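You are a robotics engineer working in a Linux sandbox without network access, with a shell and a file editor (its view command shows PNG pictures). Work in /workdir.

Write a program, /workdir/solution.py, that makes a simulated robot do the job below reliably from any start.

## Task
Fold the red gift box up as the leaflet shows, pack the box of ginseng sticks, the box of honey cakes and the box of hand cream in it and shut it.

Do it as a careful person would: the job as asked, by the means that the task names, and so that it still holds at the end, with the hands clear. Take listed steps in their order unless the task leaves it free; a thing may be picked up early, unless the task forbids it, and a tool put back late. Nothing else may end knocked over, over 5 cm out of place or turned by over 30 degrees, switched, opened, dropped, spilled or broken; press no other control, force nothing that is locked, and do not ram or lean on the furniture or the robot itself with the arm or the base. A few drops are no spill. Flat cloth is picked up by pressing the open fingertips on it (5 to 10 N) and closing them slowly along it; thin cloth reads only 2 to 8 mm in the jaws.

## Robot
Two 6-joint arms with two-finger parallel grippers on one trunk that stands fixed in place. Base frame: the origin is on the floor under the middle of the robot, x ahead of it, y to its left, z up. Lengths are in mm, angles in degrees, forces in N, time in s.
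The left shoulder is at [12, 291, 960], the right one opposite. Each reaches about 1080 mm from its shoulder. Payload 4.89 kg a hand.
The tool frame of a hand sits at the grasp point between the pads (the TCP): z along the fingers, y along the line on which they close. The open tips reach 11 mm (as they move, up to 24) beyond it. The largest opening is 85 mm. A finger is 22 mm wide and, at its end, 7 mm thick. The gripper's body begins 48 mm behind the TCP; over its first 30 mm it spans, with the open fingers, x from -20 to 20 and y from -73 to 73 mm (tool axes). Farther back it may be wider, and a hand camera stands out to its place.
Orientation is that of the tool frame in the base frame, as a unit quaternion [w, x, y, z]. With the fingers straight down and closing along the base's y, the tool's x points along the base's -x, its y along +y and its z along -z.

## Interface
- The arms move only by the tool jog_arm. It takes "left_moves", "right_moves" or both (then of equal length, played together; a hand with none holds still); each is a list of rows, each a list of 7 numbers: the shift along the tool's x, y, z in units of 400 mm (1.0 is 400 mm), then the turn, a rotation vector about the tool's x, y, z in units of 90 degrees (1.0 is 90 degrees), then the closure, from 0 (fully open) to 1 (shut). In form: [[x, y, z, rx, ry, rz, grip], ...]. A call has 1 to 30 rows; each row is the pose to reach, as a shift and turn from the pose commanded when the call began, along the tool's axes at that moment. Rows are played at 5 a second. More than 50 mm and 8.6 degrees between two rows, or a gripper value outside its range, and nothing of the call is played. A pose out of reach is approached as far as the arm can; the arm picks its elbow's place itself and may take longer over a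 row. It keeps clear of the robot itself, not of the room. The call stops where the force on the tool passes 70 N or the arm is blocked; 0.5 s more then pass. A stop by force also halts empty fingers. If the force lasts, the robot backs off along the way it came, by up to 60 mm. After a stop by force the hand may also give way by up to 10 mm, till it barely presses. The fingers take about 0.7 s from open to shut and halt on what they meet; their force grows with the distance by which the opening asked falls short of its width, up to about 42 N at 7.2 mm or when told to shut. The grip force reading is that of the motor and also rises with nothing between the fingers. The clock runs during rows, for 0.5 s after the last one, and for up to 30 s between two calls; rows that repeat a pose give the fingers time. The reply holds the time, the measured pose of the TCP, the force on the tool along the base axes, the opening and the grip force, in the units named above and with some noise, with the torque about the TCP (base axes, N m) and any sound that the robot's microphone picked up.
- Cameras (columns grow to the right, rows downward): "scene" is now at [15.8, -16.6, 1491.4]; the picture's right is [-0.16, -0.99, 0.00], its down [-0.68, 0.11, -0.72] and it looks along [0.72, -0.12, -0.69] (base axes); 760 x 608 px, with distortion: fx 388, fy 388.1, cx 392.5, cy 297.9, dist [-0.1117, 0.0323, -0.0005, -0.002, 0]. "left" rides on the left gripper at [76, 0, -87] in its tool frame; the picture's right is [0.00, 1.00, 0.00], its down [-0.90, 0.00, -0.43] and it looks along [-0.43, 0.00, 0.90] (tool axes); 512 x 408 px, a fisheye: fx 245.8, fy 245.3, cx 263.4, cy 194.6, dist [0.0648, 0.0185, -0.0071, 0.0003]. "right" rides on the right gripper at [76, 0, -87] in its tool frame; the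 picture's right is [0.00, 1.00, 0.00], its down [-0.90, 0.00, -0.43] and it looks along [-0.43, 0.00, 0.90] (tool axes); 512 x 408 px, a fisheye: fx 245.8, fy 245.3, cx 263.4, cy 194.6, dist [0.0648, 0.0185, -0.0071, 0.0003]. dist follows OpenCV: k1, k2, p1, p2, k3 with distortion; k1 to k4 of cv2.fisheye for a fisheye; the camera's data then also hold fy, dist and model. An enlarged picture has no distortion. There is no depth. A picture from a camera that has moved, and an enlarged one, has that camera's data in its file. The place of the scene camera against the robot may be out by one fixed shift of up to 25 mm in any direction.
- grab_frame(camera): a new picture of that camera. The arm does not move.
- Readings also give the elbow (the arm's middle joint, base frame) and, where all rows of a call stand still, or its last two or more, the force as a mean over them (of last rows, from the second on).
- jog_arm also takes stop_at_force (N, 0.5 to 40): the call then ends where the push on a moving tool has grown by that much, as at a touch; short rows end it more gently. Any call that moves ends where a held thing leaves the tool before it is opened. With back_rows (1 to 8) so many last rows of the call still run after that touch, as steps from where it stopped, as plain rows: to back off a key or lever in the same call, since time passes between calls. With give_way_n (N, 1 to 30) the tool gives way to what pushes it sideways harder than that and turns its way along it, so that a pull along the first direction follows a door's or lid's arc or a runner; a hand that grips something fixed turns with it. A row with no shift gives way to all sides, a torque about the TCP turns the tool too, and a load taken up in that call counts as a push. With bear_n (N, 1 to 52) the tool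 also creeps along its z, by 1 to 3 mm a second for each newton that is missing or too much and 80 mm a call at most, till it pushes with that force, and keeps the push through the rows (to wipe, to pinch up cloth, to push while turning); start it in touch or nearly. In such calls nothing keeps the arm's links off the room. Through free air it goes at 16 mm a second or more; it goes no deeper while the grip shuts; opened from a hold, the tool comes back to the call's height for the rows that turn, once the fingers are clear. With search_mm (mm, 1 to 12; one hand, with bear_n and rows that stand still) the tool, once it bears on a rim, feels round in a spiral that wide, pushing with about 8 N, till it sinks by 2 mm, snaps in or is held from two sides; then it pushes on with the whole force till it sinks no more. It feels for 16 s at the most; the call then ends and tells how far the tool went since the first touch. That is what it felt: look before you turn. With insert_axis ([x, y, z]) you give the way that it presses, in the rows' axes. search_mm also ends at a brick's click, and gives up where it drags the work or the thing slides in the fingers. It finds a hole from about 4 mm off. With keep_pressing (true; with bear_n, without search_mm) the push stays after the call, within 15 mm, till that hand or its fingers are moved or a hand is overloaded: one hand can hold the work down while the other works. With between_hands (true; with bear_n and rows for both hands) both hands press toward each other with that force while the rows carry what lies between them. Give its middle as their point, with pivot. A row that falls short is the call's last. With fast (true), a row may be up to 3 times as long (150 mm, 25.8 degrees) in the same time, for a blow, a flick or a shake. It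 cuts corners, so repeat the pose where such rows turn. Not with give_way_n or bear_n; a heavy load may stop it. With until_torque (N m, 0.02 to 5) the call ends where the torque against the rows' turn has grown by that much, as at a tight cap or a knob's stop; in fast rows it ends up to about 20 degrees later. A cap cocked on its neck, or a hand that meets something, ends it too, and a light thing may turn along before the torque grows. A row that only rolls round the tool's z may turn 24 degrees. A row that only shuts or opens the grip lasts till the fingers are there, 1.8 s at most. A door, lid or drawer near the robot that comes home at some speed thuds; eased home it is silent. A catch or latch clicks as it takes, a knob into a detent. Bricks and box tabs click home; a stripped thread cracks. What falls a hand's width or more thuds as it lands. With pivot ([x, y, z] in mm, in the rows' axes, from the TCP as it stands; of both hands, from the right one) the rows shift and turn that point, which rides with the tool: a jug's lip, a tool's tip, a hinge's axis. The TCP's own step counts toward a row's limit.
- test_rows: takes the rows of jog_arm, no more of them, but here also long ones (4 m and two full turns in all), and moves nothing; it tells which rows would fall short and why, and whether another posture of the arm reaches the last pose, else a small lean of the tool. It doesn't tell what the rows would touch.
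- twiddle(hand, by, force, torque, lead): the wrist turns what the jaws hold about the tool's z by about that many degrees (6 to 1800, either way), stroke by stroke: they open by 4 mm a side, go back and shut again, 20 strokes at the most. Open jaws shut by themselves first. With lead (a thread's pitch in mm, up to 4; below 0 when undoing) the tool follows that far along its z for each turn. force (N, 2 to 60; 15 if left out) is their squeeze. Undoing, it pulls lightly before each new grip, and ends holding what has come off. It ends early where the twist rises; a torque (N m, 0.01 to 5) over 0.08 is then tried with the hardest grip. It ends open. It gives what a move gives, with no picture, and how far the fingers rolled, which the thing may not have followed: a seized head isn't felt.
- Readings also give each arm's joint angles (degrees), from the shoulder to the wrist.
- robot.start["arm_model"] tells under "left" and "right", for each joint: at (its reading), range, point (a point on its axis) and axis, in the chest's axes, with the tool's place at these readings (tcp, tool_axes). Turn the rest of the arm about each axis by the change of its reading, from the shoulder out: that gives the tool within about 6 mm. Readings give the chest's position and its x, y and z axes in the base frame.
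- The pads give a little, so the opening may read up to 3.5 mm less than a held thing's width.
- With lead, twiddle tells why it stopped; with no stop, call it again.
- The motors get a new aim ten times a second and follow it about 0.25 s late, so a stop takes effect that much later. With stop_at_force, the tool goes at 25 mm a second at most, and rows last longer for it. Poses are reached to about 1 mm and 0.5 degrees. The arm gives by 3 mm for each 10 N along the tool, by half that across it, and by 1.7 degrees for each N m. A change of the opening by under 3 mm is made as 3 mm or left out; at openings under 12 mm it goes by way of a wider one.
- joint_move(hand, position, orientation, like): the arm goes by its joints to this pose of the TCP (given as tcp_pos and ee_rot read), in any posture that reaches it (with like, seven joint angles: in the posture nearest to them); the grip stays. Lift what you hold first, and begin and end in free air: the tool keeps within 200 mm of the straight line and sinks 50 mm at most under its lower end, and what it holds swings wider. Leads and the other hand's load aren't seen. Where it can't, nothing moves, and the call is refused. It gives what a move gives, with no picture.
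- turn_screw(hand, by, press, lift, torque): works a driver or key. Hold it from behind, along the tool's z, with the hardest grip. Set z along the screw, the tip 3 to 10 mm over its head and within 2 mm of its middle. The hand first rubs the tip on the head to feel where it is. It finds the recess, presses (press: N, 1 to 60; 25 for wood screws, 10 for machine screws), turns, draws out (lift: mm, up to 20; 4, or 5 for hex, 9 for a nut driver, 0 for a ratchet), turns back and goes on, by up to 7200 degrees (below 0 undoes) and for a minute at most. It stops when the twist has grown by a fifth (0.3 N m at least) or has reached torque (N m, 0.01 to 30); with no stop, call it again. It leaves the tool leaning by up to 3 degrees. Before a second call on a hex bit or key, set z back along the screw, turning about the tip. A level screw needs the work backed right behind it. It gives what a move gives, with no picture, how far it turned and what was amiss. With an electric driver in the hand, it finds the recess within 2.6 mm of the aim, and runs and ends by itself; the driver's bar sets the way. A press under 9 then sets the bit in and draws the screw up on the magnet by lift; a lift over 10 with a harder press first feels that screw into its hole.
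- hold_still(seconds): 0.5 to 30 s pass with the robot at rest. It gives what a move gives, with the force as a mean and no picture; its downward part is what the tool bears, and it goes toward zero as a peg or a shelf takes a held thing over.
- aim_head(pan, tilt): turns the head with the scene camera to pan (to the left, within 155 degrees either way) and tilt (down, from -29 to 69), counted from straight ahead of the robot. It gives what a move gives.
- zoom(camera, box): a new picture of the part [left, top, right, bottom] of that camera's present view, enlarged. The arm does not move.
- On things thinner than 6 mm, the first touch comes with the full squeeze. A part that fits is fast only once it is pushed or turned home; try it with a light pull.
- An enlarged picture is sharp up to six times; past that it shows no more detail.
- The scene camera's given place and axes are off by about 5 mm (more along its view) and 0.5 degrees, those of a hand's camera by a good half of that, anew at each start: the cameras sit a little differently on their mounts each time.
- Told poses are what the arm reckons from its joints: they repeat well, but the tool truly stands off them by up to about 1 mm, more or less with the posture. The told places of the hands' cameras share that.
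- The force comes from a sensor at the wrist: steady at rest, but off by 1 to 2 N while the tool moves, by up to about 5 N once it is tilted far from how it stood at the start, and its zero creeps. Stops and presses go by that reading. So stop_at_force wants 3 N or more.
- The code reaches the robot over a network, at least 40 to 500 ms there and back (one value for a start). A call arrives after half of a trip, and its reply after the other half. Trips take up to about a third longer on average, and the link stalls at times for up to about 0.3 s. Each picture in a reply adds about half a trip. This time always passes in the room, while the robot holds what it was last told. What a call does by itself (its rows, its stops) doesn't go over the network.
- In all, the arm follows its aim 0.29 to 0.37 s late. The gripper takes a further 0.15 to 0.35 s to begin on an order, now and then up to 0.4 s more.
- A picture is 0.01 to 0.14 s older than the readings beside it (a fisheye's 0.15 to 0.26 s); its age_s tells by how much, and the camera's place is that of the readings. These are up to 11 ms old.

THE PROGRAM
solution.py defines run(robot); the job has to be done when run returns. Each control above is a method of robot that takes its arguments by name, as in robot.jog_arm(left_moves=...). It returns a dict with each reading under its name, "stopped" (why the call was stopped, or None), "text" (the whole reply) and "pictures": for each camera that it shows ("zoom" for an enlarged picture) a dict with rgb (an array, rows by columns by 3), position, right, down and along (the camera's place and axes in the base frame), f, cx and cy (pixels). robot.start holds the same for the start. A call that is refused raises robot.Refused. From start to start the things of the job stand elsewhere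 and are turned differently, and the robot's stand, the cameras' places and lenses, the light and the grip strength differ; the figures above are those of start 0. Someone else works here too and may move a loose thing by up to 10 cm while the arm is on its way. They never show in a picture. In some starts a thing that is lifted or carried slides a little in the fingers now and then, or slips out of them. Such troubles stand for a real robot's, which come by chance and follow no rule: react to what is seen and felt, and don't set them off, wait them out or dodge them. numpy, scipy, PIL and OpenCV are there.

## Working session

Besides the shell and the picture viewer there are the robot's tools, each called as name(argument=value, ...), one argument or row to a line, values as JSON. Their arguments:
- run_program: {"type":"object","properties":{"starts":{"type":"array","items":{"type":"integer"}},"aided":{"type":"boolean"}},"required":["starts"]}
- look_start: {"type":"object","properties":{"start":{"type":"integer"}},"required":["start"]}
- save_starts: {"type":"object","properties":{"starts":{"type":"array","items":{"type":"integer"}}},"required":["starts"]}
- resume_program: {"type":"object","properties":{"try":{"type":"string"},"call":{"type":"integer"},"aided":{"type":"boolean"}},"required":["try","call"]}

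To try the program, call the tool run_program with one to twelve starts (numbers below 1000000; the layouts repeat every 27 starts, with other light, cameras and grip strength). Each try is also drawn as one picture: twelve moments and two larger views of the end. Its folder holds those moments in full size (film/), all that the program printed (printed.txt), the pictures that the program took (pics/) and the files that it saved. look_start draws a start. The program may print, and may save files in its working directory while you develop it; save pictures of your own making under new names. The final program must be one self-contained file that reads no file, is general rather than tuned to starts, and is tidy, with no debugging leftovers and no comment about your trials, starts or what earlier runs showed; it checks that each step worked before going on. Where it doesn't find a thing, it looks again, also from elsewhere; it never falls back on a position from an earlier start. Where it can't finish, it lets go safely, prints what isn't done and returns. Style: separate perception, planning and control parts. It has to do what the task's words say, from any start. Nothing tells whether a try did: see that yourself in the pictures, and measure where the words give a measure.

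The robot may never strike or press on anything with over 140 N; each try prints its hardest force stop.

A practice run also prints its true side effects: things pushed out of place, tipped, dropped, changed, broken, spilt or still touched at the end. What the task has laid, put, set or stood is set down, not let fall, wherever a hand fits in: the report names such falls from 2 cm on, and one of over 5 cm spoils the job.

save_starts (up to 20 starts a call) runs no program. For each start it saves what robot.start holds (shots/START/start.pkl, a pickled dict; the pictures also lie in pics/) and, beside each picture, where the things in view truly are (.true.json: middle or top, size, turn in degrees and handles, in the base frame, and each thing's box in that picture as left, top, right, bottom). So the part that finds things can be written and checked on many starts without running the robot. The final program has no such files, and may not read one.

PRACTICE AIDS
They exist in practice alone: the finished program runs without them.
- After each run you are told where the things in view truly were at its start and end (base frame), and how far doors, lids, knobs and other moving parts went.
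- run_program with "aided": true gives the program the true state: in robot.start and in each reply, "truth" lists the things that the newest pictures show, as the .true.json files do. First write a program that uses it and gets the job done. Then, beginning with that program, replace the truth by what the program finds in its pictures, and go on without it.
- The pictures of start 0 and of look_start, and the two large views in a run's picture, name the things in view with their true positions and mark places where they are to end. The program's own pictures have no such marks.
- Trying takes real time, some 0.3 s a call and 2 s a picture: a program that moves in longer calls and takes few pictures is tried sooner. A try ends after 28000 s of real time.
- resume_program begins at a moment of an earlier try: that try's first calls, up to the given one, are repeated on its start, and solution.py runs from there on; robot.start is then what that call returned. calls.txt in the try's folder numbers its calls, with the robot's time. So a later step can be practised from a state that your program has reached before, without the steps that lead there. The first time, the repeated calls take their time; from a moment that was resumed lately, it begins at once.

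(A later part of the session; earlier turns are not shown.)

```bash
cd /workdir; cat src/e_job.py
```

```text
# ======================================================================================
# The job
# ======================================================================================

TRIES = 4


class Job:
    def __init__(self, robot):
        self.home = Box(WORKPLACE + ROUGH_TABLE_HEIGHT * Z, WORKPLACE_YAW)
        self.eyes, self.arms = Eyes(robot), Arms(robot, self.home)
        self.models = {hand: Arm(robot.start["arm_model"][name], robot.start["chest position"])
                       for hand, name in SIDE.items()}
        self.held = None        # the hold that keeps the box still
        self.vacated = Spot(self.home.to_base(BESIDE_TRAY.middle), self.home.yaw + BESIDE_TRAY.heading)
        self.failures = 0       # of the present step

    @property
    def box(self):
        return self.arms.frame

    @box.setter
    def box(self, box):
        self.arms.frame = box

    def steps(self):
        steps = [("slide the blank to the workplace", self.place_blank), ("crease the front wall", self.crease_front),
                 ("raise the lid end", self.raise_back), ("fold up the front wall", self.fold_front),
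                 ("fold up the back wall", self.fold_back)]
        steps += [(f"turn in the {SIDE[side]} {WALL[wall]} ear", partial(self.fold_ear, side, wall))
                  for side in (RIGHT, LEFT) for wall in WALL]
        steps += [("set the front and back walls upright", self.square_walls)]
        for side, name in SIDE.items():
            steps += [(f"raise the {name} outer wall", partial(self.lift_side, side)),
                      (f"lock the {name} inner wall", partial(self.tuck_side, side))]
        steps += [(f"pack the {good.name}", partial(self.pack, good)) for good in GOODS]
        steps += [(f"turn in the {SIDE[side]} wing", partial(self.fold_wing, side)) for side in (RIGHT, LEFT)]
        return steps + [("crease the flap", self.crease_flap), ("shut the lid", self.shut_lid)]

    def attempt(self, name, step):
        for self.failures in range(TRIES):
            try:
                step()
                return True
            except Mishap as mishap:
                print(f"Could not {name}: {mishap}")
                self.stand_clear()
        return False

    # --- Looking, holding and letting go.

    def look(self):
        self.box = self.eyes.track(self.box, {})

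    def confirm(self, name, usual, least, low=0.0):
        """Measures the fold that has just been made."""
        self.box = self.eyes.track(self.box.folded({name: usual}), {name: (low, usual + 10)})
        if self.box.folds[name] < least:
            raise Mishap(f"the {name} panel is folded by only {self.box.folds[name]:.0f} degrees")

    def at_home(self, pose):
        return pose.in_base(self.home).in_frame(self.box)

    def is_home(self):
        return np.linalg.norm((self.box.origin - self.home.origin)[:2]) < 18 and abs(self.box.yaw - self.home.yaw) < 5

    def watch(self, hand, *way):
        self.arms.go(hand, *way, self.at_home(watch_pose(hand)))

    def hold(self, hold):
        """Changes to this hold. Returns whether the box may have shifted."""
        if self.held is hold:
            return False
        if self.held and self.held.hand == hold.hand:
            self.lift_off(hold.clearance)
            self.arms.go(hold.hand, hold.pose.level(hold.clearance))
        else:
            self.let_go()
            self.come_over(hold.hand, hold.pose.level(130))
        self.held = hold
        self.arms.press(hold.hand, hold.pose, hold.force)
        return True

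    def pinch(self, pinch):
        if self.held is pinch:
            return
        self.let_go()
        hand, pose = pinch
        self.arms.go(hand, pose.moved(hand * 60, -50, 90))
        self.come_over(hand, pose.backed(58))
        self.held = pinch
        if not self.arms.go(hand, pose.backed(23), pose, limit=8):
            raise Mishap("a finger has met the side wall")
        self.arms.set_gap(hand, 0)
        self.arms.go(hand, pose.opened(0).moved(z=-3), step=2)
        if not 5 < self.arms.gap(hand) < 15:
            raise Mishap("the side wall isn't between the fingers")
        self.look()

    def come_over(self, hand, pose):
        """Brings the hand to a pose over the box, and makes sure that the box is still there."""
        for _ in range(3):
            self.arms.go(hand, pose)
            self.look()
            if np.linalg.norm(self.arms.pose(hand).tip - pose.tip) < 1.5:
                return
        self.arms.go(hand, pose)

    def lift_off(self, height):
        hand, pose = self.held.hand, self.arms.pose(self.held.hand)
        self.held = None
        self.arms.go(hand, pose.moved(z=14), step=5)
        self.arms.go(hand, pose.level(height))

    def let_go(self):
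        held = self.held
        if isinstance(held, Pinch):
            self.held = None
            self.arms.set_gap(held.hand, held.pose.gap)
            self.arms.go(held.hand, held.pose.backed(58), held.pose.moved(held.hand * 140, -50, 90), step=25)
        elif held:
            self.lift_off(130)
        if held:
            self.watch(held.hand)

    def stand_clear(self):
        """Takes both hands away from the work, whatever state they are in."""
        def withdraw(hand):
            if self.arms.gap(hand) > self.arms.pose(hand).gap + 2:
                self.arms.set_gap(hand, min(self.arms.gap(hand) + 20, FULL_GAP))
            pose = self.arms.pose(hand)
            if np.linalg.norm(pose.tip - self.at_home(watch_pose(hand)).tip) > 20:
                pose = pose.backed(50)
                self.arms.go(hand, pose, pose.level(max(pose.tip[2], 150)), step=15)

        free = [hand for hand in SIDE if not self.held or hand != self.held.hand]
        for action in [partial(move, hand) for hand in free for move in (withdraw, self.watch)] + [self.let_go]:
            for _ in range(2):
                try:
                    action()
                    break
                except Mishap as mishap:
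                    print(f"While taking the hands away: {mishap}")

    # --- The flat blank.

    def place_blank(self):
        self.box, view = self.eyes.find_blank(self.home.origin + 100 * X)
        diagonal = self.choose_diagonal(view)
        for _ in range(5):
            if self.slide(diagonal):
                break
        self.eyes.aim(self.box.to_base(vec(0, 60, 0)))
        self.arms.go_together({hand: [calibration_pose(hand)] for hand in SIDE})
        self.look()
        views = self.eyes.box_views(self.box)[:2]
        if not self.is_home():
            raise Mishap("the blank has not come along")
        self.arms.go_together({hand: [self.at_home(watch_pose(hand))] for hand in SIDE})
        flat = Box(self.box.origin * (1, 1, 0) + self.home.origin * Z, self.box.yaw)
        self.box = self.eyes.calibrate(flat, views + self.eyes.box_views(flat)[:2])

    def choose_diagonal(self, view):
        """The pair of corners that both arms reach and that has most table round it."""
        def merit(diagonal):
            poses = {hand: cage_pose(hand, diagonal, 50, 12) for hand in SIDE}
            return (all(self.models[hand].reaches(pose.in_base(self.box)) for hand, pose in poses.items()),
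                    min(table_share(view, seen.origin, [pose.level(0).in_base(seen).tip for pose in poses.values()])))

        seen = self.box
        self.arms.go_together({hand: [overview_pose(hand)] for hand in SIDE})
        self.look()
        return sorted((FRONT, BACK), key=merit, reverse=True)[self.failures // 2]

    def slide(self, diagonal):
        """The right hand pushes, and bears lightly on the table so as not to climb the card's edge.
        The left one moves away from the robot, where it would chatter, and only skims.
        Returns False if a hand has ridden up on the card."""
        arms = self.arms

        def cage(height, slack):
            return {hand: [cage_pose(hand, diagonal, height, slack)] for hand in SIDE}

        for _ in range(3):
            arms.go_together(cage(45, 12))
            before = self.box
            self.look()
            if np.linalg.norm(self.box.origin - before.origin) < 6:
                break
        touch = arms.land({hand: way[0] for hand, way in cage(0, 12).items()}, 2.5)[0]
        table = self.box.origin[2] + np.mean([arms.tip(hand)[2] for hand in SIDE])
        self.home = replace(self.home, origin=WORKPLACE + table * Z)
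        skim = {hand: cage_pose(hand, diagonal, touch[hand] + (0.2 if hand == LEFT else -0.7)) for hand in SIDE}
        arms.go_together({hand: [pose] for hand, pose in skim.items()}, step=4)
        way, caged = slide_way(self.box), True
        while way and caged:
            leg, way = way[:12], way[12:]
            arms.go_together({hand: [pose.in_base(place).in_frame(self.box) for place in leg] for hand, pose in skim.items()})
            self.box = leg[-1]
            caged = all(arms.tip(hand)[2] < touch[hand] + 2 for hand in SIDE)
        arms.go_together({hand: [cage_pose(hand, diagonal, touch[hand] + 4, 4)] for hand in SIDE})
        arms.go_together(cage(60, 6))
        return caged

    # --- Front and back walls.

    def crease_front(self):
        if not self.is_home():
            self.place_blank()
        self.hold(HOLD_FOR_CREASE)
        if not self.is_home():
            raise Mishap("the blank has been moved")
        self.look()
        squeeze = self.arms.bear_on_edge(RIGHT, front_edge_pose, 14 + self.failures, -Y)
        edge, off = partial(front_edge_pose, squeeze=squeeze), front_edge_pose(18, -10)
        self.arms.go(RIGHT, *arc(edge, 0, 42, 3), edge(42), edge(42))
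        self.watch(RIGHT, *arc(edge, 42, 21, 3), front_edge_pose(18, 0), off, off.moved(z=60), off.moved(x=150, z=110))
        self.confirm("front", 16, 10)

    def raise_back(self):
        """Pressing the creased front wall flat tips the lid's end up, so that a finger gets under it."""
        lies_flat = self.box.folds["back"] < 12
        if lies_flat and self.failures:
            self.crease_front()
        start = 2.5 if lies_flat else self.box.folds["back"] - 8
        under = under_wing_pose(start)
        self.arms.go(RIGHT, under.moved(x=57 if lies_flat else 90, z=100))
        self.hold(HOLD_TO_TIP if lies_flat else HOLD_FOR_LID)
        self.arms.go(RIGHT, self.arms.pose(RIGHT).moved(z=-100), under.moved(x=4), step=15)
        self.hold(HOLD_FOR_LID)
        self.arms.go(RIGHT, *arc(under_wing_pose, start, max(start, 20), 1.1), *arc(under_wing_pose, 20, 102, 5.2))
        self.arms.wait(5)
        self.watch(RIGHT, *arc(under_wing_pose, 102, 42, 6), under_wing_pose(42).moved(x=90, z=20))
        self.box = self.box.folded({"front": 11})
        self.confirm("back", 47, 36)

    def fold_front(self):
        self.hold(HOLD_FOR_FRONT)
        self.look()
        start = max(8, self.box.folds["front"] - 12)
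        under, off = front_push_pose(start), front_release_pose(78)
        before = under.moved(18, -24)
        self.arms.go(RIGHT, before.moved(x=60, z=120), before.moved(z=20), before, under, step=30)
        self.arms.go(RIGHT, *arc(front_push_pose, start, 96, 5), *arc(front_push_pose, 96, 155, 3.3))
        self.arms.wait(8)
        self.watch(RIGHT, *arc(front_release_pose, 155, 78, 6.5), off.moved(25, -32, 55), off.moved(x=150, z=90))
        self.box = self.box.folded({"left front ear": -21, "right front ear": -21})
        self.confirm("front", 88, 74)

    def fold_back(self):
        self.hold(HOLD_FOR_BACK)
        self.look()
        start = min(self.box.folds["back"] - 10, 65)
        behind = back_push_pose(start)
        self.arms.go(RIGHT, Pose(vec(280, 100, 130), upright(-60, 45, 10), 0.0), behind.moved(x=70, z=25), behind)
        self.arms.go(RIGHT, *arc(back_push_pose, start, 100, 5.4), *arc(back_push_pose, 100, 136, 3))
        self.arms.go(RIGHT, *arc(back_push_pose, 136, 157, 1.8))
        self.arms.wait(8)
        self.watch(RIGHT, *arc(back_push_pose, 157, 78, 3.5), back_push_pose(78).moved(x=90, z=30))
        self.box = self.box.folded({"front": 82, "left back ear": -17, "right back ear": -17})
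        self.confirm("back", 88, 74, low=30)

    def fold_ear(self, side, wall):
        if self.hold(HOLD_FOR_BACK if side == RIGHT else HOLD_ASTRIDE[RIGHT]):
            self.look()
        push = partial(ear_push_pose, side, wall)
        outside, off = push(-10).moved(y=wall * 35), push(76)
        self.arms.go(side, outside.moved(x=side * 70, z=70), outside.moved(x=side * 30, z=20), outside)
        self.arms.go(side, *arc(push, -20, 90, 7.4), *arc(push, 90, 154, 4.3))
        self.arms.wait(6)
        self.watch(side, *arc(push, 154, 76, 6.5), off.moved(x=side * 40, z=20), off.moved(x=side * 90, z=70))
        self.box = self.box.folded({WALL[wall]: 81})
        self.confirm(f"{SIDE[side]} {WALL[wall]} ear", 87, 65, low=-30)

    def square_walls(self):
        """Pushing the ears leaves the walls leaning out, where the ears would be in the side wall's way."""
        if self.hold(HOLD_ASTRIDE[RIGHT]):
            self.look()
        for wall in (BACK, FRONT):
            push = partial(wall_push_pose, LEFT, wall)
            self.arms.go(LEFT, push(68).moved(x=-90, z=30), push(68), *arc(push, 68, 95, 3.4), push(95), push(95))
            self.arms.go(LEFT, *arc(push, 95, 75, 4), push(75).moved(x=-90, z=30))
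        self.watch(LEFT)
        self.box = self.box.folded({"back": 89})
        self.confirm("front", 89, 83, low=70)

    # --- Side walls.

    def lift_side(self, side):
        if self.hold(HOLD_ASTRIDE[-side]):
            self.look()
        squeeze = self.arms.bear_on_edge(side, partial(side_edge_pose, side), 8 + 2 * self.failures, side * X)
        lift = partial(side_lift_pose, side)
        self.arms.go(side, *arc(partial(side_edge_pose, side, squeeze=squeeze), 0, 45, 3))
        self.arms.go(side, lift(20), step=5)
        self.arms.go(side, *arc(lift, 20, 100, 5), lift(100), lift(100))
        self.watch(side, *arc(lift, 100, 36, 8), lift(36).moved(x=side * 45, z=45))
        self.box = self.box.folded({f"{SIDE[side]} inner": 5})
        self.confirm(f"{SIDE[side]} outer", 42, 25)

    def tuck_side(self, side):
        arms = self.arms
        outer, strip, inner = (f"{SIDE[side]} {part}" for part in ("outer", "strip", "inner"))
        if self.hold(HOLD_ASTRIDE[-side]):
            self.look()
        if self.failures:
            sprung = self.box.folded({outer: 45, strip: 45, inner: 45})
            self.box = self.eyes.track(sprung, {inner: (-45, 135), outer: (20, 95)})
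        clicks, stood = arms.clicks, self.box.folds[outer] > 80
        if not stood:
            self.bend_inner_wall(side, self.box.folds[outer], self.box.folds[strip] + self.box.folds[inner])
            self.squeeze_side(side)
        self.box = self.box.folded({outer: 90, strip: 90, inner: 90})
        arms.go(side, side_seat_pose(side, 120, 40).moved(y=-10))
        arms.set_gap(side, 0)
        arms.go(side, side_seat_pose(side, 84, 0))
        arms.go(side, side_seat_pose(side, 67, 0), step=1.5)
        self.watch(side, side_seat_pose(side, 130, 0).moved(y=-10))
        if arms.clicks == clicks and not stood:
            raise Mishap("the tabs have not clicked")
        self.confirm(outer, 90, 83, low=30)

    def bend_inner_wall(self, side, outer, bend):
        arms, tuck = self.arms, partial(side_tuck_pose, side)
        if bend < 70:
            lift, bend = partial(side_raise_pose, side, max(bend - 10, 0)), max(bend + 7, 30)
            arms.go(side, lift(outer - 4).moved(x=side * 50, z=20), lift(outer - 4), *arc(lift, outer - 4, 97, 5))
        else:
            lift, bend = partial(side_catch_pose, side), 84
            arms.go(side, lift(outer - 6).backed(70), lift(outer - 6), *arc(lift, outer - 6, 90, 5))
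        arms.go(side, tuck(bend), *arc(tuck, bend, 90, 6))
        arms.go(side, *arc(tuck, 90, 180, 3))

    def squeeze_side(self, side):
        """The tabs may wedge on the floor short of their slots; rocking the hand lifts them along."""
        for lean in (0, 9, 13, 16):
            self.arms.go(side, *[side_seat_pose(side, 24, 0, lean)] * 3, *[side_seat_pose(side, 24, 0)] * 2)
            if self.arms.gap(side) < 12:
                break
        self.arms.set_gap(side, 40)

    # --- The goods.

    def pack(self, good):
        self.let_go()
        self.arms.go(RIGHT, self.at_home(ASIDE))
        self.look()
        layer = GOODS.index(good)
        if self.failures and self.lies_in_box(good, layer):
            return
        grasp, spot = self.pick_up(good, self.search_good(good))
        if grasp.skew:
            self.put_down(grasp, self.vacated)
            grasp, spot = self.pick_up(good, self.vacated)
        self.vacated = spot
        try:
            self.put_in(grasp, release_pose(grasp, layer))
        except Mishap:
            if self.holds(good):
                self.take_back(grasp)
            raise
        self.arms.go(RIGHT, self.arms.pose(RIGHT).backed(100), step=20)
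        if not self.lies_in_box(good, layer):
            raise Mishap("it isn't seen in the box")

    def put_in(self, grasp, release):
        self.carry(grasp, grasp.pose(1).moved(*(40 * Z - 30 * direction(grasp.heading))), *carry_way(grasp))
        for _ in range(3):
            self.look()
            if np.linalg.norm(self.arms.pose(RIGHT).tip - carry_way(grasp)[-1].tip) < 10:
                break
            self.carry(grasp, carry_way(grasp)[-1])
        self.carry(grasp, release.moved(0, -7, 80), release.moved(0, -1.7, 20), step=15)
        self.arms.go(RIGHT, release, step=5, limit=5)
        self.arms.set_gap(RIGHT, grasp.good.width + 6)

    def take_back(self, grasp):
        here = self.arms.pose(RIGHT)
        way = [pose for pose in carry_way(grasp)[::-1] if pose.tip[0] > here.tip[0]]
        if way:
            self.carry(grasp, here.level(max(here.tip[2], way[0].tip[2]) + 15), *way, step=20)
        self.put_down(grasp, self.vacated)

    def lies_in_box(self, good, layer):
        height = CARD + (layer + 1) * GOOD_HEIGHT
        self.arms.go(RIGHT, self.at_home(ASIDE))
        if self.eyes.sees_in_box(good, self.box, height):
            return True
        self.arms.go(RIGHT, OVER_BOX)
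        seen = self.eyes.sees_in_box(good, self.box, height, RIGHT)
        self.arms.go(RIGHT, self.at_home(ASIDE))
        return seen

    def pick_up(self, good, spot):
        arms = self.arms
        grasp, spot = self.close_in(good, spot)
        if not arms.go(RIGHT, grasp.pose(), step=5, limit=6) and arms.tip(RIGHT)[2] > grasp.pose().tip[2] + 5:
            raise Mishap("a finger has come down on something")
        arms.go(RIGHT, *arc(grasp.pose, 0, 1, 0.12 if grasp.skew else 1), *[grasp.pose(1)] * 3)
        self.carry(grasp, grasp.pose(1).moved(z=15), step=8)
        return grasp, spot

    def close_in(self, good, spot):
        """Brings the open fingers just over the good, and looks at it again on the way and from there."""
        near = False
        for _ in range(8):
            grasp = plan_grasp(self.models[RIGHT], self.box, good, spot)
            self.arms.go(RIGHT, grasp.pose().moved(z=25) if near else grasp.hover())
            seen = self.eyes.spot_from_hand(RIGHT, good, spot.middle)
            if seen is None and not near:
                raise Mishap("it isn't under the hand")
            offset = np.linalg.norm(seen.middle - spot.middle) if seen else np.inf
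            if near and offset < 6:
                return grasp, spot
            near, spot = offset < 12, seen or spot
        raise Mishap("it doesn't stay in its place")

    def search_good(self, good):
        top = self.home.origin + (TRAY_FLOOR + GOOD_HEIGHT) * Z
        for shift in GOODS_SEARCH:
            spot = self.eyes.spot_from_head(good, top + shift, 330)
            if spot:
                return spot
        for shift in GOODS_SEARCH:
            self.arms.go(RIGHT, self.at_home(survey_pose(self.home.from_base(top + shift))))
            spot = self.eyes.spot_from_hand(RIGHT, good, top + shift)
            if spot:
                return spot
        raise Mishap("it is nowhere to be seen")

    def carry(self, grasp, *poses, **options):
        for pose in poses:
            self.arms.go(RIGHT, pose, **options)
            if not self.holds(grasp.good):
                raise Mishap("it isn't in the fingers")

    def holds(self, good):
        return self.arms.pose(RIGHT).gap < good.width and abs(self.arms.gap(RIGHT) - good.width + 1) < 4

    def put_down(self, grasp, spot):
        """Sets the good down at a free spot, to take it anew."""
        down = square_grasp(self.box, grasp.good, spot, grasp.pitch).pose(1).level(grasp.pose(1).tip[2])
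        self.carry(grasp, down.moved(z=15), step=15)
        self.arms.go(RIGHT, down.moved(z=-TRAY_FLOOR), step=3, limit=4)
        self.arms.set_gap(RIGHT, grasp.good.width + 16)
        self.arms.go(RIGHT, self.arms.pose(RIGHT).moved(z=40))

    # --- The lid.

    def fold_wing(self, side):
        if side == RIGHT:
            self.watch(RIGHT)
        self.pinch(PINCH[-side])
        push = partial(wing_push_pose, side)
        turned = Pose(vec(side * 260, -20, 170), upright(outward_of(side), 45, outward_of(side)), 56.0)
        self.arms.go(side, turned, push(-22).moved(x=side * 70, z=30), push(-22))
        self.arms.go(side, *arc(push, -22, 90, 5.6), *arc(push, 90, 163, 3.7))
        self.arms.wait(6)
        self.watch(side, *arc(push, 163, 84, 5.7), push(84).moved(x=side * 60, z=20))
        self.confirm(f"{SIDE[side]} wing", 96, 85, low=-10)

    def crease_flap(self):
        self.pinch(PINCH[RIGHT])
        start = self.box.folds["flap"] if self.box.folds["flap"] > 10 else 0
        wide = fork_pose(start).opened(36)
        self.arms.go(LEFT, BESIDE_LID, wide.backed(60), wide)
        self.arms.set_gap(LEFT, 7)
        self.arms.go(LEFT, *arc(fork_pose, start, 30, 2.5), *arc(fork_pose, 30, 84, 4.5))
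        self.arms.wait(4)
        self.arms.go(LEFT, *arc(fork_pose, 84, 42, 4.2))
        self.arms.set_gap(LEFT, 36)
        self.watch(LEFT, self.arms.pose(LEFT).backed(55), BESIDE_LID)
        self.confirm("flap", 36, 22)

    def shut_lid(self):
        arms = self.arms
        self.let_go()
        if self.box.folds["lid"] < 20:
            arms.go(LEFT, BESIDE_LID)
            self.come_over(LEFT, flap_push_pose(35).moved(z=30))
            arms.go(LEFT, flap_push_pose(35), *arc(flap_push_pose, 35, 110, 4.7))
            arms.go(LEFT, *arc(straddle_pose, 0, 61, 2.5))
            arms.go(LEFT, *arc(lid_push_pose, 61, 65, 0.5))
        else:
            self.come_over(LEFT, lid_push_pose(65).moved(z=50))
        arms.go(LEFT, *arc(lid_push_pose, 65, 92, 2.2))
        arms.wait(6)
        arms.go(LEFT, lid_push_pose(92).moved(z=20), step=4)
        self.watch(LEFT, lid_push_pose(92).moved(-150, 0, 90))
        self.box = self.box.folded({"flap": 91, "left wing": 92, "right wing": 92})
        self.confirm("lid", 89, 75)
        arms.go_together({hand: [low_watch_pose(hand)] for hand in SIDE})
        shut = any(self.eyes.sees_past(hand, self.box.to_base(over_far_corner(hand))) for hand in SIDE)
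        arms.go_together({hand: [self.at_home(watch_pose(hand))] for hand in SIDE})
        if not shut:
            raise Mishap("it stands ajar")


def run(robot):
    job = Job(robot)
    steps = job.steps()
    for index, (name, step) in enumerate(steps):
        if not job.attempt(name, step):
            print("Not done: " + "; ".join(name for name, _ in steps[index:]))
            return
    print("The gift box is folded, packed and shut.")
```

```bash
cd /workdir; cat src/c_plan.py
```

```text
# ======================================================================================
# Planning: the poses of the hands, in the box frame
# ======================================================================================

FULL_GAP = 85.0
PAD_HALF_WIDTH, PAD_THICKNESS = 11.0, 7.0
WORKPLACE = vec(585, 60, 0)     # here both arms reach the box from all sides
WORKPLACE_YAW = -90.0
TURNING_PLACE = vec(570, 5, 0)


class Pose(NamedTuple):
    """The point between the ends of the fingertips, the tool's axes as columns, and the opening."""
    tip: np.ndarray
    axes: np.ndarray
    gap: float

    @property
    def tcp(self):
        return self.tip - self.axes[:, 2] * tip_reach(self.gap)

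    def at(self, x, y, z):
        return self._replace(tip=vec(x, y, z))

    def level(self, z):
        return self.at(*self.tip[:2], z)

    def moved(self, x=0.0, y=0.0, z=0.0):
        return self._replace(tip=self.tip + (x, y, z))

    def backed(self, distance):
        return self._replace(tip=self.tip - distance * self.axes[:, 2])

    def opened(self, gap):
        return self._replace(gap=gap)

    def in_base(self, frame):
        return Pose(frame.to_base(self.tip), frame.axes @ self.axes, self.gap)

    def in_frame(self, frame):
        return Pose(frame.from_base(self.tip), frame.axes.T @ self.axes, self.gap)


def tip_reach(gap):
    """How far the fingertips stand beyond the TCP."""
    return np.sqrt(57.5 ** 2 - (gap / 2 - 5.7) ** 2) - 33


def upright(heading, lean=0.0, towards=0.0):
    """Fingers down with the camera on the side `heading`; the wrist leans to the side `towards`."""
    return turn(direction(towards + 90), lean) @ turn(Z, heading) @ np.diag([1.0, -1, -1])


def slanted(lean, towards):
    return sind(lean) * direction(towards) + cosd(lean) * Z


def aimed(shaft, closing, camera):
    """Tool axes from the line from tip to wrist, the rough closing line and the rough side of the camera."""
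    z = -unit(np.asarray(shaft, float))
    y = unit(closing - z * (z @ closing))
    y *= np.sign(np.cross(y, z) @ camera)
    return np.stack([np.cross(y, z), y, z], 1)


def pad_at(point, axes, gap, outward):
    """Open fingers; the end of the pad that lies towards `outward` is at the point."""
    return Pose(point - axes[:, 1] * np.sign(axes[:, 1] @ outward) * gap / 2, axes, gap)


def end_at(point, normal, axes):
    """Shut fingers; their end touches a plane through the point from the side of its normal."""
    margin = PAD_THICKNESS * abs(normal @ axes[:, 1]) + PAD_HALF_WIDTH * abs(normal @ axes[:, 0])
    return Pose(point + normal * margin, axes, 0.0)


def standing_at(point, axes, gap):
    """The lowest corner of the fingertips is level with the point."""
    drop = PAD_HALF_WIDTH * abs(axes[2, 0]) + (gap / 2 + PAD_THICKNESS) * abs(axes[2, 1])
    return Pose(point + drop * Z, axes, gap)


def arc(pose_at, start, end, step):
    return [pose_at(angle) for angle in np.linspace(start, end, int(np.ceil(abs(end - start) / step)) + 1)[1:]]


def outward_of(side):
    return 90 - 90 * side


def watch_pose(hand):
    """Beside the box, with the camera on it and the arm out of the head's view."""
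    return Pose(vec(hand * 270, -40, 165), upright(-90, 30, outward_of(hand)), 50.0)


def low_watch_pose(hand):
    """The camera looks along the top of the box."""
    return Pose(vec(hand * 200, 0, 60), upright(-90, 55, outward_of(hand)), 50.0)


def overview_pose(hand):
    return Pose(vec(hand * 120, 0, 150), upright(-90), 0.0)


def calibration_pose(hand):
    return Pose(vec(hand * 130, 90, 170), upright(45 if hand == RIGHT else -200), FULL_GAP)


class Arm:
    """The kinematics of one arm, to tell what it reaches."""

    def __init__(self, model, chest):
        moving = [k for k, (low, high) in enumerate(model["range"]) if high > low]
        self.rest, self.limits, self.points, self.axes = (
            np.array(model[key], float)[moving] for key in ("at", "range", "point", "axis"))
        self.points, self.axes = self.points + chest, unit(self.axes)
        self.tcp, self.tool = np.add(model["tcp"], chest), np.transpose(model["tool_axes"])

    def forward(self, joints):
        rotation, shift, points, axes = np.eye(3), np.zeros(3), [], []
        for point, axis, angle in zip(self.points, self.axes, joints - self.rest):
            points.append(rotation @ point + shift)
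            axes.append(rotation @ axis)
            swing = turn(axis, angle)
            rotation, shift = rotation @ swing, rotation @ (point - swing @ point) + shift
        return rotation @ self.tcp + shift, rotation @ self.tool, np.array(points), np.array(axes)

    def reaches(self, pose, margin=12.0):
        """Whether the arm gets to a pose in the base frame, and could still stretch by the margin."""
        goal = pose.tcp + margin * unit((pose.tcp - self.points[0]) * (1, 1, 0))
        joints = self.rest.copy()
        for _ in range(60):
            tcp, tool, points, axes = self.forward(joints)
            error = np.r_[goal - tcp, 300 * cv2.Rodrigues(pose.axes @ tool.T)[0].ravel()]
            if np.linalg.norm(error) < 1:
                return True
            jacobian = np.vstack([np.cross(axes, tcp - points).T, 300 * axes.T])
            step = np.degrees(jacobian.T @ np.linalg.solve(jacobian @ jacobian.T + 25 * np.eye(6), error))
            joints = np.clip(joints + step * min(1, 15 / abs(step).max()), *(self.limits + (4, -4)).T)
        return False


# --- Sliding the blank: a shut hand stands in each of two opposite corners of its outline.

def cage_pose(hand, diagonal, height, slack=1.0):
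    return Pose(vec(hand * (156 + slack), hand * diagonal * (71.5 + slack), height), upright(-90), 0.0)


def slide_way(box):
    """The blank's places on its way to the workplace; it turns where the lid has room to swing."""
    floor = box.origin * Z
    stations = [(box.origin, box.yaw), (TURNING_PLACE + floor, box.yaw),
                (TURNING_PLACE + floor, min(box.yaw, -65)), (WORKPLACE + floor, WORKPLACE_YAW)]
    if np.linalg.norm(box.origin - stations[-1][0]) < 50 and box.yaw < -70:
        del stations[1:3]
    way = []
    for (here, yaw), (there, next_yaw) in zip(stations, stations[1:]):
        count = int(max(np.linalg.norm(there - here) / 6, abs(next_yaw - yaw) / 1.8)) + 1
        way += [Box(here + (there - here) * k / count, yaw + (next_yaw - yaw) * k / count) for k in range(1, count + 1)]
    return way


# --- Holding the box while the other hand folds.

class Hold(NamedTuple):
    """Open fingertips that press the card on the table, and the height at which the hand comes over."""
    hand: int
    pose: Pose
    force: float
    clearance: float


class Pinch(NamedTuple):
    """Fingers round a finished side wall."""
    hand: int
    pose: Pose


def hold_at(hand, x, y, axes, gap, force, clearance):
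    return Hold(hand, standing_at(vec(x, y, CARD), axes, gap), force, clearance)


HOLD_FOR_CREASE = hold_at(LEFT, 15, 20, upright(-90, 22, 110), 85, 30, 80)
HOLD_TO_TIP = hold_at(LEFT, -20, -112, upright(-90), 60, 12, 80)
HOLD_FOR_LID = hold_at(LEFT, 5, 0, upright(-90, 24, -120), 85, 25, 60)
HOLD_FOR_FRONT = hold_at(LEFT, -50, 29, upright(-90), 70, 28, 40)
HOLD_FOR_BACK = hold_at(LEFT, -195, 0, upright(180, 15, 180), 85, 28, 130)
HOLD_ASTRIDE = {hand: hold_at(hand, hand * 92, -2, turn(X, 6) @ upright(-90, 1.5, outward_of(-hand)), 54, 30, 130)
                for hand in SIDE}
PINCH = {hand: Pinch(hand, Pose(vec(hand * 95, -27, 60), upright(-90, 20, -90), 34.0)) for hand in SIDE}


# --- Front and back walls with their ears. A crease keeps about six tenths of the angle at which
# it is held for some seconds, so each is bent well past the square.

def wall_inward(wall, angle):
    return vec(0, -wall * sind(angle), cosd(angle))


def wall_point(wall, angle, radius, inward=0.0, x=0.0):
    return (vec(x, wall * (WALL_Y + radius * cosd(angle)), CARD / 2 + radius * sind(angle))
            + inward * wall_inward(wall, angle))


def front_edge_pose(angle, squeeze):
    """A pad pressed on the front wall's edge, which it lifts by friction."""
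    return pad_at(wall_point(FRONT, angle, 75.5 - squeeze, -1.2, 26), upright(0, 7, -90), 36, -Y)


def under_wing_pose(angle):
    """A finger under the lid's right wing, which raises the lid and the back wall together."""
    radius, gap = np.interp(angle, [90, 125], [138, 100]), np.interp(angle, [110, 145], [50, 35])
    lean = np.interp(angle, [2.5, 6, 10, 15, 40, 90, 160], [55, 65, 73, 77, 74, 65, 63])
    x = np.interp(angle, [2.5, 6, 10, 15], [128, 122, 110, 97])
    inward = wall_inward(BACK, angle)
    axes = aimed(slanted(lean, 0), inward, vec(cosd(lean) * sind(angle), -cosd(angle), -sind(lean) * sind(angle)))
    return pad_at(wall_point(BACK, angle, radius, -CARD / 2, x), axes, gap, -inward)


def front_push_pose(angle, gap=30.0):
    shaft = slanted(np.interp(angle, [35, 90, 150, 170], [54, 42, 30, 28]),
                    np.interp(angle, [35, 90, 150], [-52, -50, -52]))
    axes = aimed(shaft, wall_inward(FRONT, min(angle, 75)), X)
    corner = PAD_HALF_WIDTH * abs(axes[:, 0] @ wall_inward(FRONT, angle)) * (angle > 30)
    return pad_at(wall_point(FRONT, angle, 62, -CARD / 2 - corner, 62), axes, gap, -Y - Z)


def front_release_pose(angle):
    return front_push_pose(angle, np.interp(angle, [90, 120], [55, 30]))


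def back_push_pose(angle):
    def between(*values):
        return np.interp(angle, [40, 90, 105, 120, 136, 172], values)

    outward, up = -wall_inward(BACK, angle), vec(0, cosd(angle), sind(angle))
    steepness, sweep = between(0, 4, 14, 28, 46, 72), between(38, 28, 30, 33, 36, 20)
    shaft = cosd(steepness) * (cosd(sweep) * X + sind(sweep) * up) + sind(steepness) * outward
    share = between(0, 0, 0, 0.3, 0.7, 1)
    axes = aimed(shaft, np.cross(shaft, (1 - share) * outward + share * Y), vec(0, -1, 0.3))
    point = wall_point(BACK, angle, between(125, 125, 118, 98, 62, 62), -CARD / 2, between(122, 118, 84, 70, 62, 50))
    return end_at(point, outward, axes)


def from_side(side, wall, lean, swing):
    return aimed(slanted(lean, swing) * (side, wall, 1), Z, -Y)


def ear_push_pose(side, wall, angle):
    def point(outside):
        return wall_point(wall, 88, 14, 36 * sind(angle) - outside * cosd(angle),
                          side * (EAR_X + 36 * cosd(angle) + outside * sind(angle)))

    axes = from_side(side, wall, 52, np.interp(angle, [0, 90, 130, 165], [8, 4, -8, -21]))
    return end_at(point(CARD / 2), point(1) - point(0), axes)


def wall_push_pose(side, wall, angle):
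    return end_at(wall_point(wall, angle, 48, -CARD / 2, side * 80), -wall_inward(wall, angle),
                  from_side(side, wall, 62, 8))


# --- Side walls.

def side_axes(side, lean, forward=6.0):
    return turn(X, forward) @ upright(-90, lean, outward_of(side))


def side_edge_pose(side, angle, squeeze):
    """A pad pressed on the inner wall's edge, which it lifts by friction."""
    radius = 77 - squeeze
    point = vec(side * (177 + radius * cosd(angle) + 1.2 * sind(angle)), 0,
                CARD / 2 + radius * sind(angle) - 1.2 * cosd(angle))
    return pad_at(point, side_axes(side, 7 + 0.9 * angle, min(0.3 * angle, 6)), 36, side * X)


def side_lift_pose(side, angle):
    """The same pad, now under the inner wall, turning both walls about the outer one's hinge."""
    radius = np.interp(angle, [20, 45], [121, 126])
    point = vec(side * (SIDE_X + radius * cosd(angle)), 0, CARD / 2 + radius * sind(angle))
    return pad_at(point, side_axes(side, np.interp(angle, [45, 100], [45, 25])), 36, side * X)


def inner_wall_point(side, outer, bend, length, outside):
    """A point on the inner wall, which is bent against the outer one at both edges of the strip between them."""
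    reach = 75 * direction(outer) + 6.8 * direction(outer + bend / 2) + length * direction(outer + bend)
    x, z, _ = reach + outside * direction(outer + bend - 90)
    return vec(side * (SIDE_X + x), 0, CARD / 2 + z)


def side_raise_pose(side, bend, outer):
    """The back of the inner finger behind both walls."""
    lean = np.interp(outer, [45, 100], [45, 35])
    point = inner_wall_point(side, outer, bend, 46, 0) + PAD_THICKNESS * vec(side * cosd(lean), 0, -sind(lean))
    return pad_at(point, side_axes(side, lean), 70, -side * X)


def side_catch_pose(side, outer):
    """For an inner wall that is bent over already: the outer finger raises the outer wall."""
    point = vec(side * (SIDE_X + 62 * cosd(outer) + 2 * sind(outer)), 0, CARD / 2 + 62 * sind(outer) - 2 * cosd(outer))
    return pad_at(point, side_axes(side, np.interp(outer, [40, 90], [55, 25])), FULL_GAP, side * X)


def side_tuck_pose(side, bend):
    """The inner finger takes the inner wall over and down; the other one backs the outer wall."""
    lean = np.interp(bend, [30, 60, 90, 110, 150, 180], [33, 25, 20, 17, 6, 0])
    point = inner_wall_point(side, 90, bend, 54, CARD / 2 + PAD_THICKNESS * max(0, cosd(bend + lean)))
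    return pad_at(point, side_axes(side, lean), min(70, (SIDE_X + 2 - side * point[0]) / cosd(lean)), -side * X)


def side_seat_pose(side, height, gap, lean=0.0):
    return Pose(vec(side * (95 - lean / 3), 0, height), side_axes(side, lean), gap)


# --- The lid with its wings and its flap.

BESIDE_LID = Pose(vec(-230, -20, 300), upright(180), 36.0)


def wing_push_pose(side, angle):
    """The front finger pushes the wing; from the square on, the other one backs the lid."""
    point = vec(side * (WING_X + 48 * cosd(angle) + 1.5 * sind(angle)),
                WALL_Y - 48 * sind(angle) + 1.5 * cosd(angle) + np.interp(angle, [80, 100], [7, 0]), RIM_Z + 62)
    swing = np.interp(angle, [0, 70], [20, 0])
    axes = aimed(slanted(60, swing) * (side, 1, 1), direction(swing + 90) * (side, 1, 1), -Z)
    gap = np.interp(angle, [80, 95], [56, WALL_Y + 2.5 - point[1]])
    return pad_at(point + axes[:, 0] * PAD_HALF_WIDTH, axes, gap, -Y)


def along_lid(angle, length, outside=0.0):
    return vec(0, outside * cosd(angle) - length * sind(angle), length * cosd(angle) + outside * sind(angle))


def lid_point(lid, radius, outside=0.0):
    return vec(0, WALL_Y, RIM_Z) + along_lid(lid, radius, outside)


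def flap_point(lid, flap, radius, outside=0.0):
    return lid_point(lid, LID_LENGTH) + along_lid(lid + flap, radius, outside)


def fork_pose(flap):
    """The flap lies loosely between the fingers, which turn it like a fork."""
    return Pose(flap_point(0, flap, 34) - 25 * X, upright(180, flap, -90), 7.0)


def flap_push_pose(flap):
    point = flap_point(0, flap, 46, CARD / 2) + Y * np.interp(flap, [75, 90], [7, 0])
    axes = upright(180, np.interp(flap, [70, 110], [0, -14]), -90)
    return pad_at(point, axes, np.interp(flap, [80, 110], [80, 62]), -Y)


def straddle_pose(lid):
    """One finger on the flap and one on the lid keep the flap bent in while the lid comes down."""
    front, back = flap_point(lid, np.interp(lid, [0, 20], [110, 113]), 46, CARD / 2), lid_point(lid, 72, CARD / 2)
    span = back - front
    return Pose((front + back) / 2, upright(180, np.degrees(np.arctan2(span[2], span[1])), -90), np.linalg.norm(span))


def lid_push_pose(lid):
    """With the flap's end inside the box the front finger lets go, and the other one shuts the lid."""
    start, share = straddle_pose(61), np.interp(lid, [61, 65], [1, 0])
    lean = share * np.degrees(np.arcsin(abs(start.axes[2, 1])))
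    return pad_at(lid_point(lid, 72, CARD / 2), upright(180, lean, -90), FULL_GAP + share * (start.gap - FULL_GAP), Y)


def over_far_corner(hand):
    """Points that a shut lid leaves free."""
    return np.array([lid_point(90, radius, 7.5) - hand * 82 * X for radius in range(94, 112, 2)])


# --- The goods. The gripper is too wide to go deep into the box, so it takes a good by its near
# end and sets the far end down first.

GRIP_INSET = 16.0
SQUEEZE = 8.0
LOWEST_TIP = 43.0
STEEPEST_IN_BOX = 22.0
ASIDE = Pose(vec(430, -60, 200), upright(0), 60.0)
OVER_BOX = Pose(vec(-30, -25, 170), upright(0, 15, 180), FULL_GAP)
BESIDE_TRAY = Spot(vec(330, 180, GOOD_HEIGHT), 50.0)
GOODS_SEARCH = [vec(370, -370, 0), vec(130, -230, 0)]     # from the workplace, in the base frame


def survey_pose(point):
    """The right hand's camera looks down on the point."""
    return Pose((point - 130 * direction(75)) * (1, 1, 0) + 200 * Z, upright(75, 32, 255), FULL_GAP)


class Grasp(NamedTuple):
    """The good's middle and heading; the hand's pitch, and its skew and roll against the good."""
    good: Good
    middle: np.ndarray
    heading: float
    pitch: float
    skew: float = 0.0
    roll: float = 0.0

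    @property
    def lever(self):
        return self.good.length - GRIP_INSET - 0.2 * abs(self.skew)

    def pose(self, closure=0.0):
        """A skew hand swings the good round its far end as it shuts."""
        line, width = self.heading + self.skew, self.good.width
        far_end = self.middle * (1, 1, 0) + direction(self.heading) * self.good.length / 2
        point = far_end - self.lever * direction(self.heading + closure * self.skew) + (TRAY_FLOOR + 2) * Z
        gap = np.interp(closure, [0, 1], [min(FULL_GAP, width + 22 + 0.6 * abs(self.skew)), width - SQUEEZE])
        return standing_at(point, turn(direction(line), self.roll) @ upright(line, self.pitch, line + 180), gap)

    def hover(self):
        return self.pose().moved(*(90 * Z - 40 * direction(self.heading + self.skew)))


def square_grasp(box, good, spot, pitch):
    return Grasp(good, box.from_base(spot.middle), (spot.heading - box.yaw + 75) % 180 - 75, pitch)


def plan_grasp(arm, box, good, spot):
    """The plainest grasp within reach: square to the good if possible, else turned towards the arm."""
    grasps = [square_grasp(box, good, spot, pitch) for pitch in range(16, 35, 3)]
    stretch = grasps[0].middle - box.from_base(arm.points[0])
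    off_line = wrap(np.degrees(np.arctan2(stretch[1], stretch[0])) - grasps[0].heading)
    grasps += [grasps[0]._replace(pitch=40, skew=share * np.clip(off_line, -35, 35), roll=share * np.clip(off_line, -10, 10))
               for share in np.linspace(0.05, 1, 12)]
    for grasp in grasps:
        if all(arm.reaches(grasp.pose().moved(z=z).in_base(box)) for z in (0, 25)):
            return grasp
    raise Mishap(f"the {good.name} is out of reach")


def release_pose(grasp, layer):
    """The good's far end just over the stack."""
    held, stack = grasp.pose(1), CARD + layer * GOOD_HEIGHT
    over = held.tip[2] - TRAY_FLOOR
    dip = max(np.degrees(np.arcsin(max(0, LOWEST_TIP - stack - over - 4) / grasp.lever)), grasp.pitch - STEEPEST_IN_BOX)
    tip = vec(grasp.good.length / 2 - grasp.lever, -4, stack + 3.3 + over * cosd(dip) + grasp.lever * sind(dip))
    return Pose(tip, turn(X, 5) @ upright(0, grasp.pitch - dip, 180), held.gap)


def carry_way(grasp):
    """Low over the table, round the lid's right wing and over the side wall."""
    def pose(x, y, z, heading, roll=0):
        return Pose(vec(x, y, z), turn(X, roll) @ upright(heading, grasp.pitch, heading + 180), grasp.pose(1).gap)

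    return [pose(290, 140, 45, 40), pose(245, 30, 60, 35), pose(190, -10, 115, 10, 5), pose(-15, -10, 115, 0, 5)]
```

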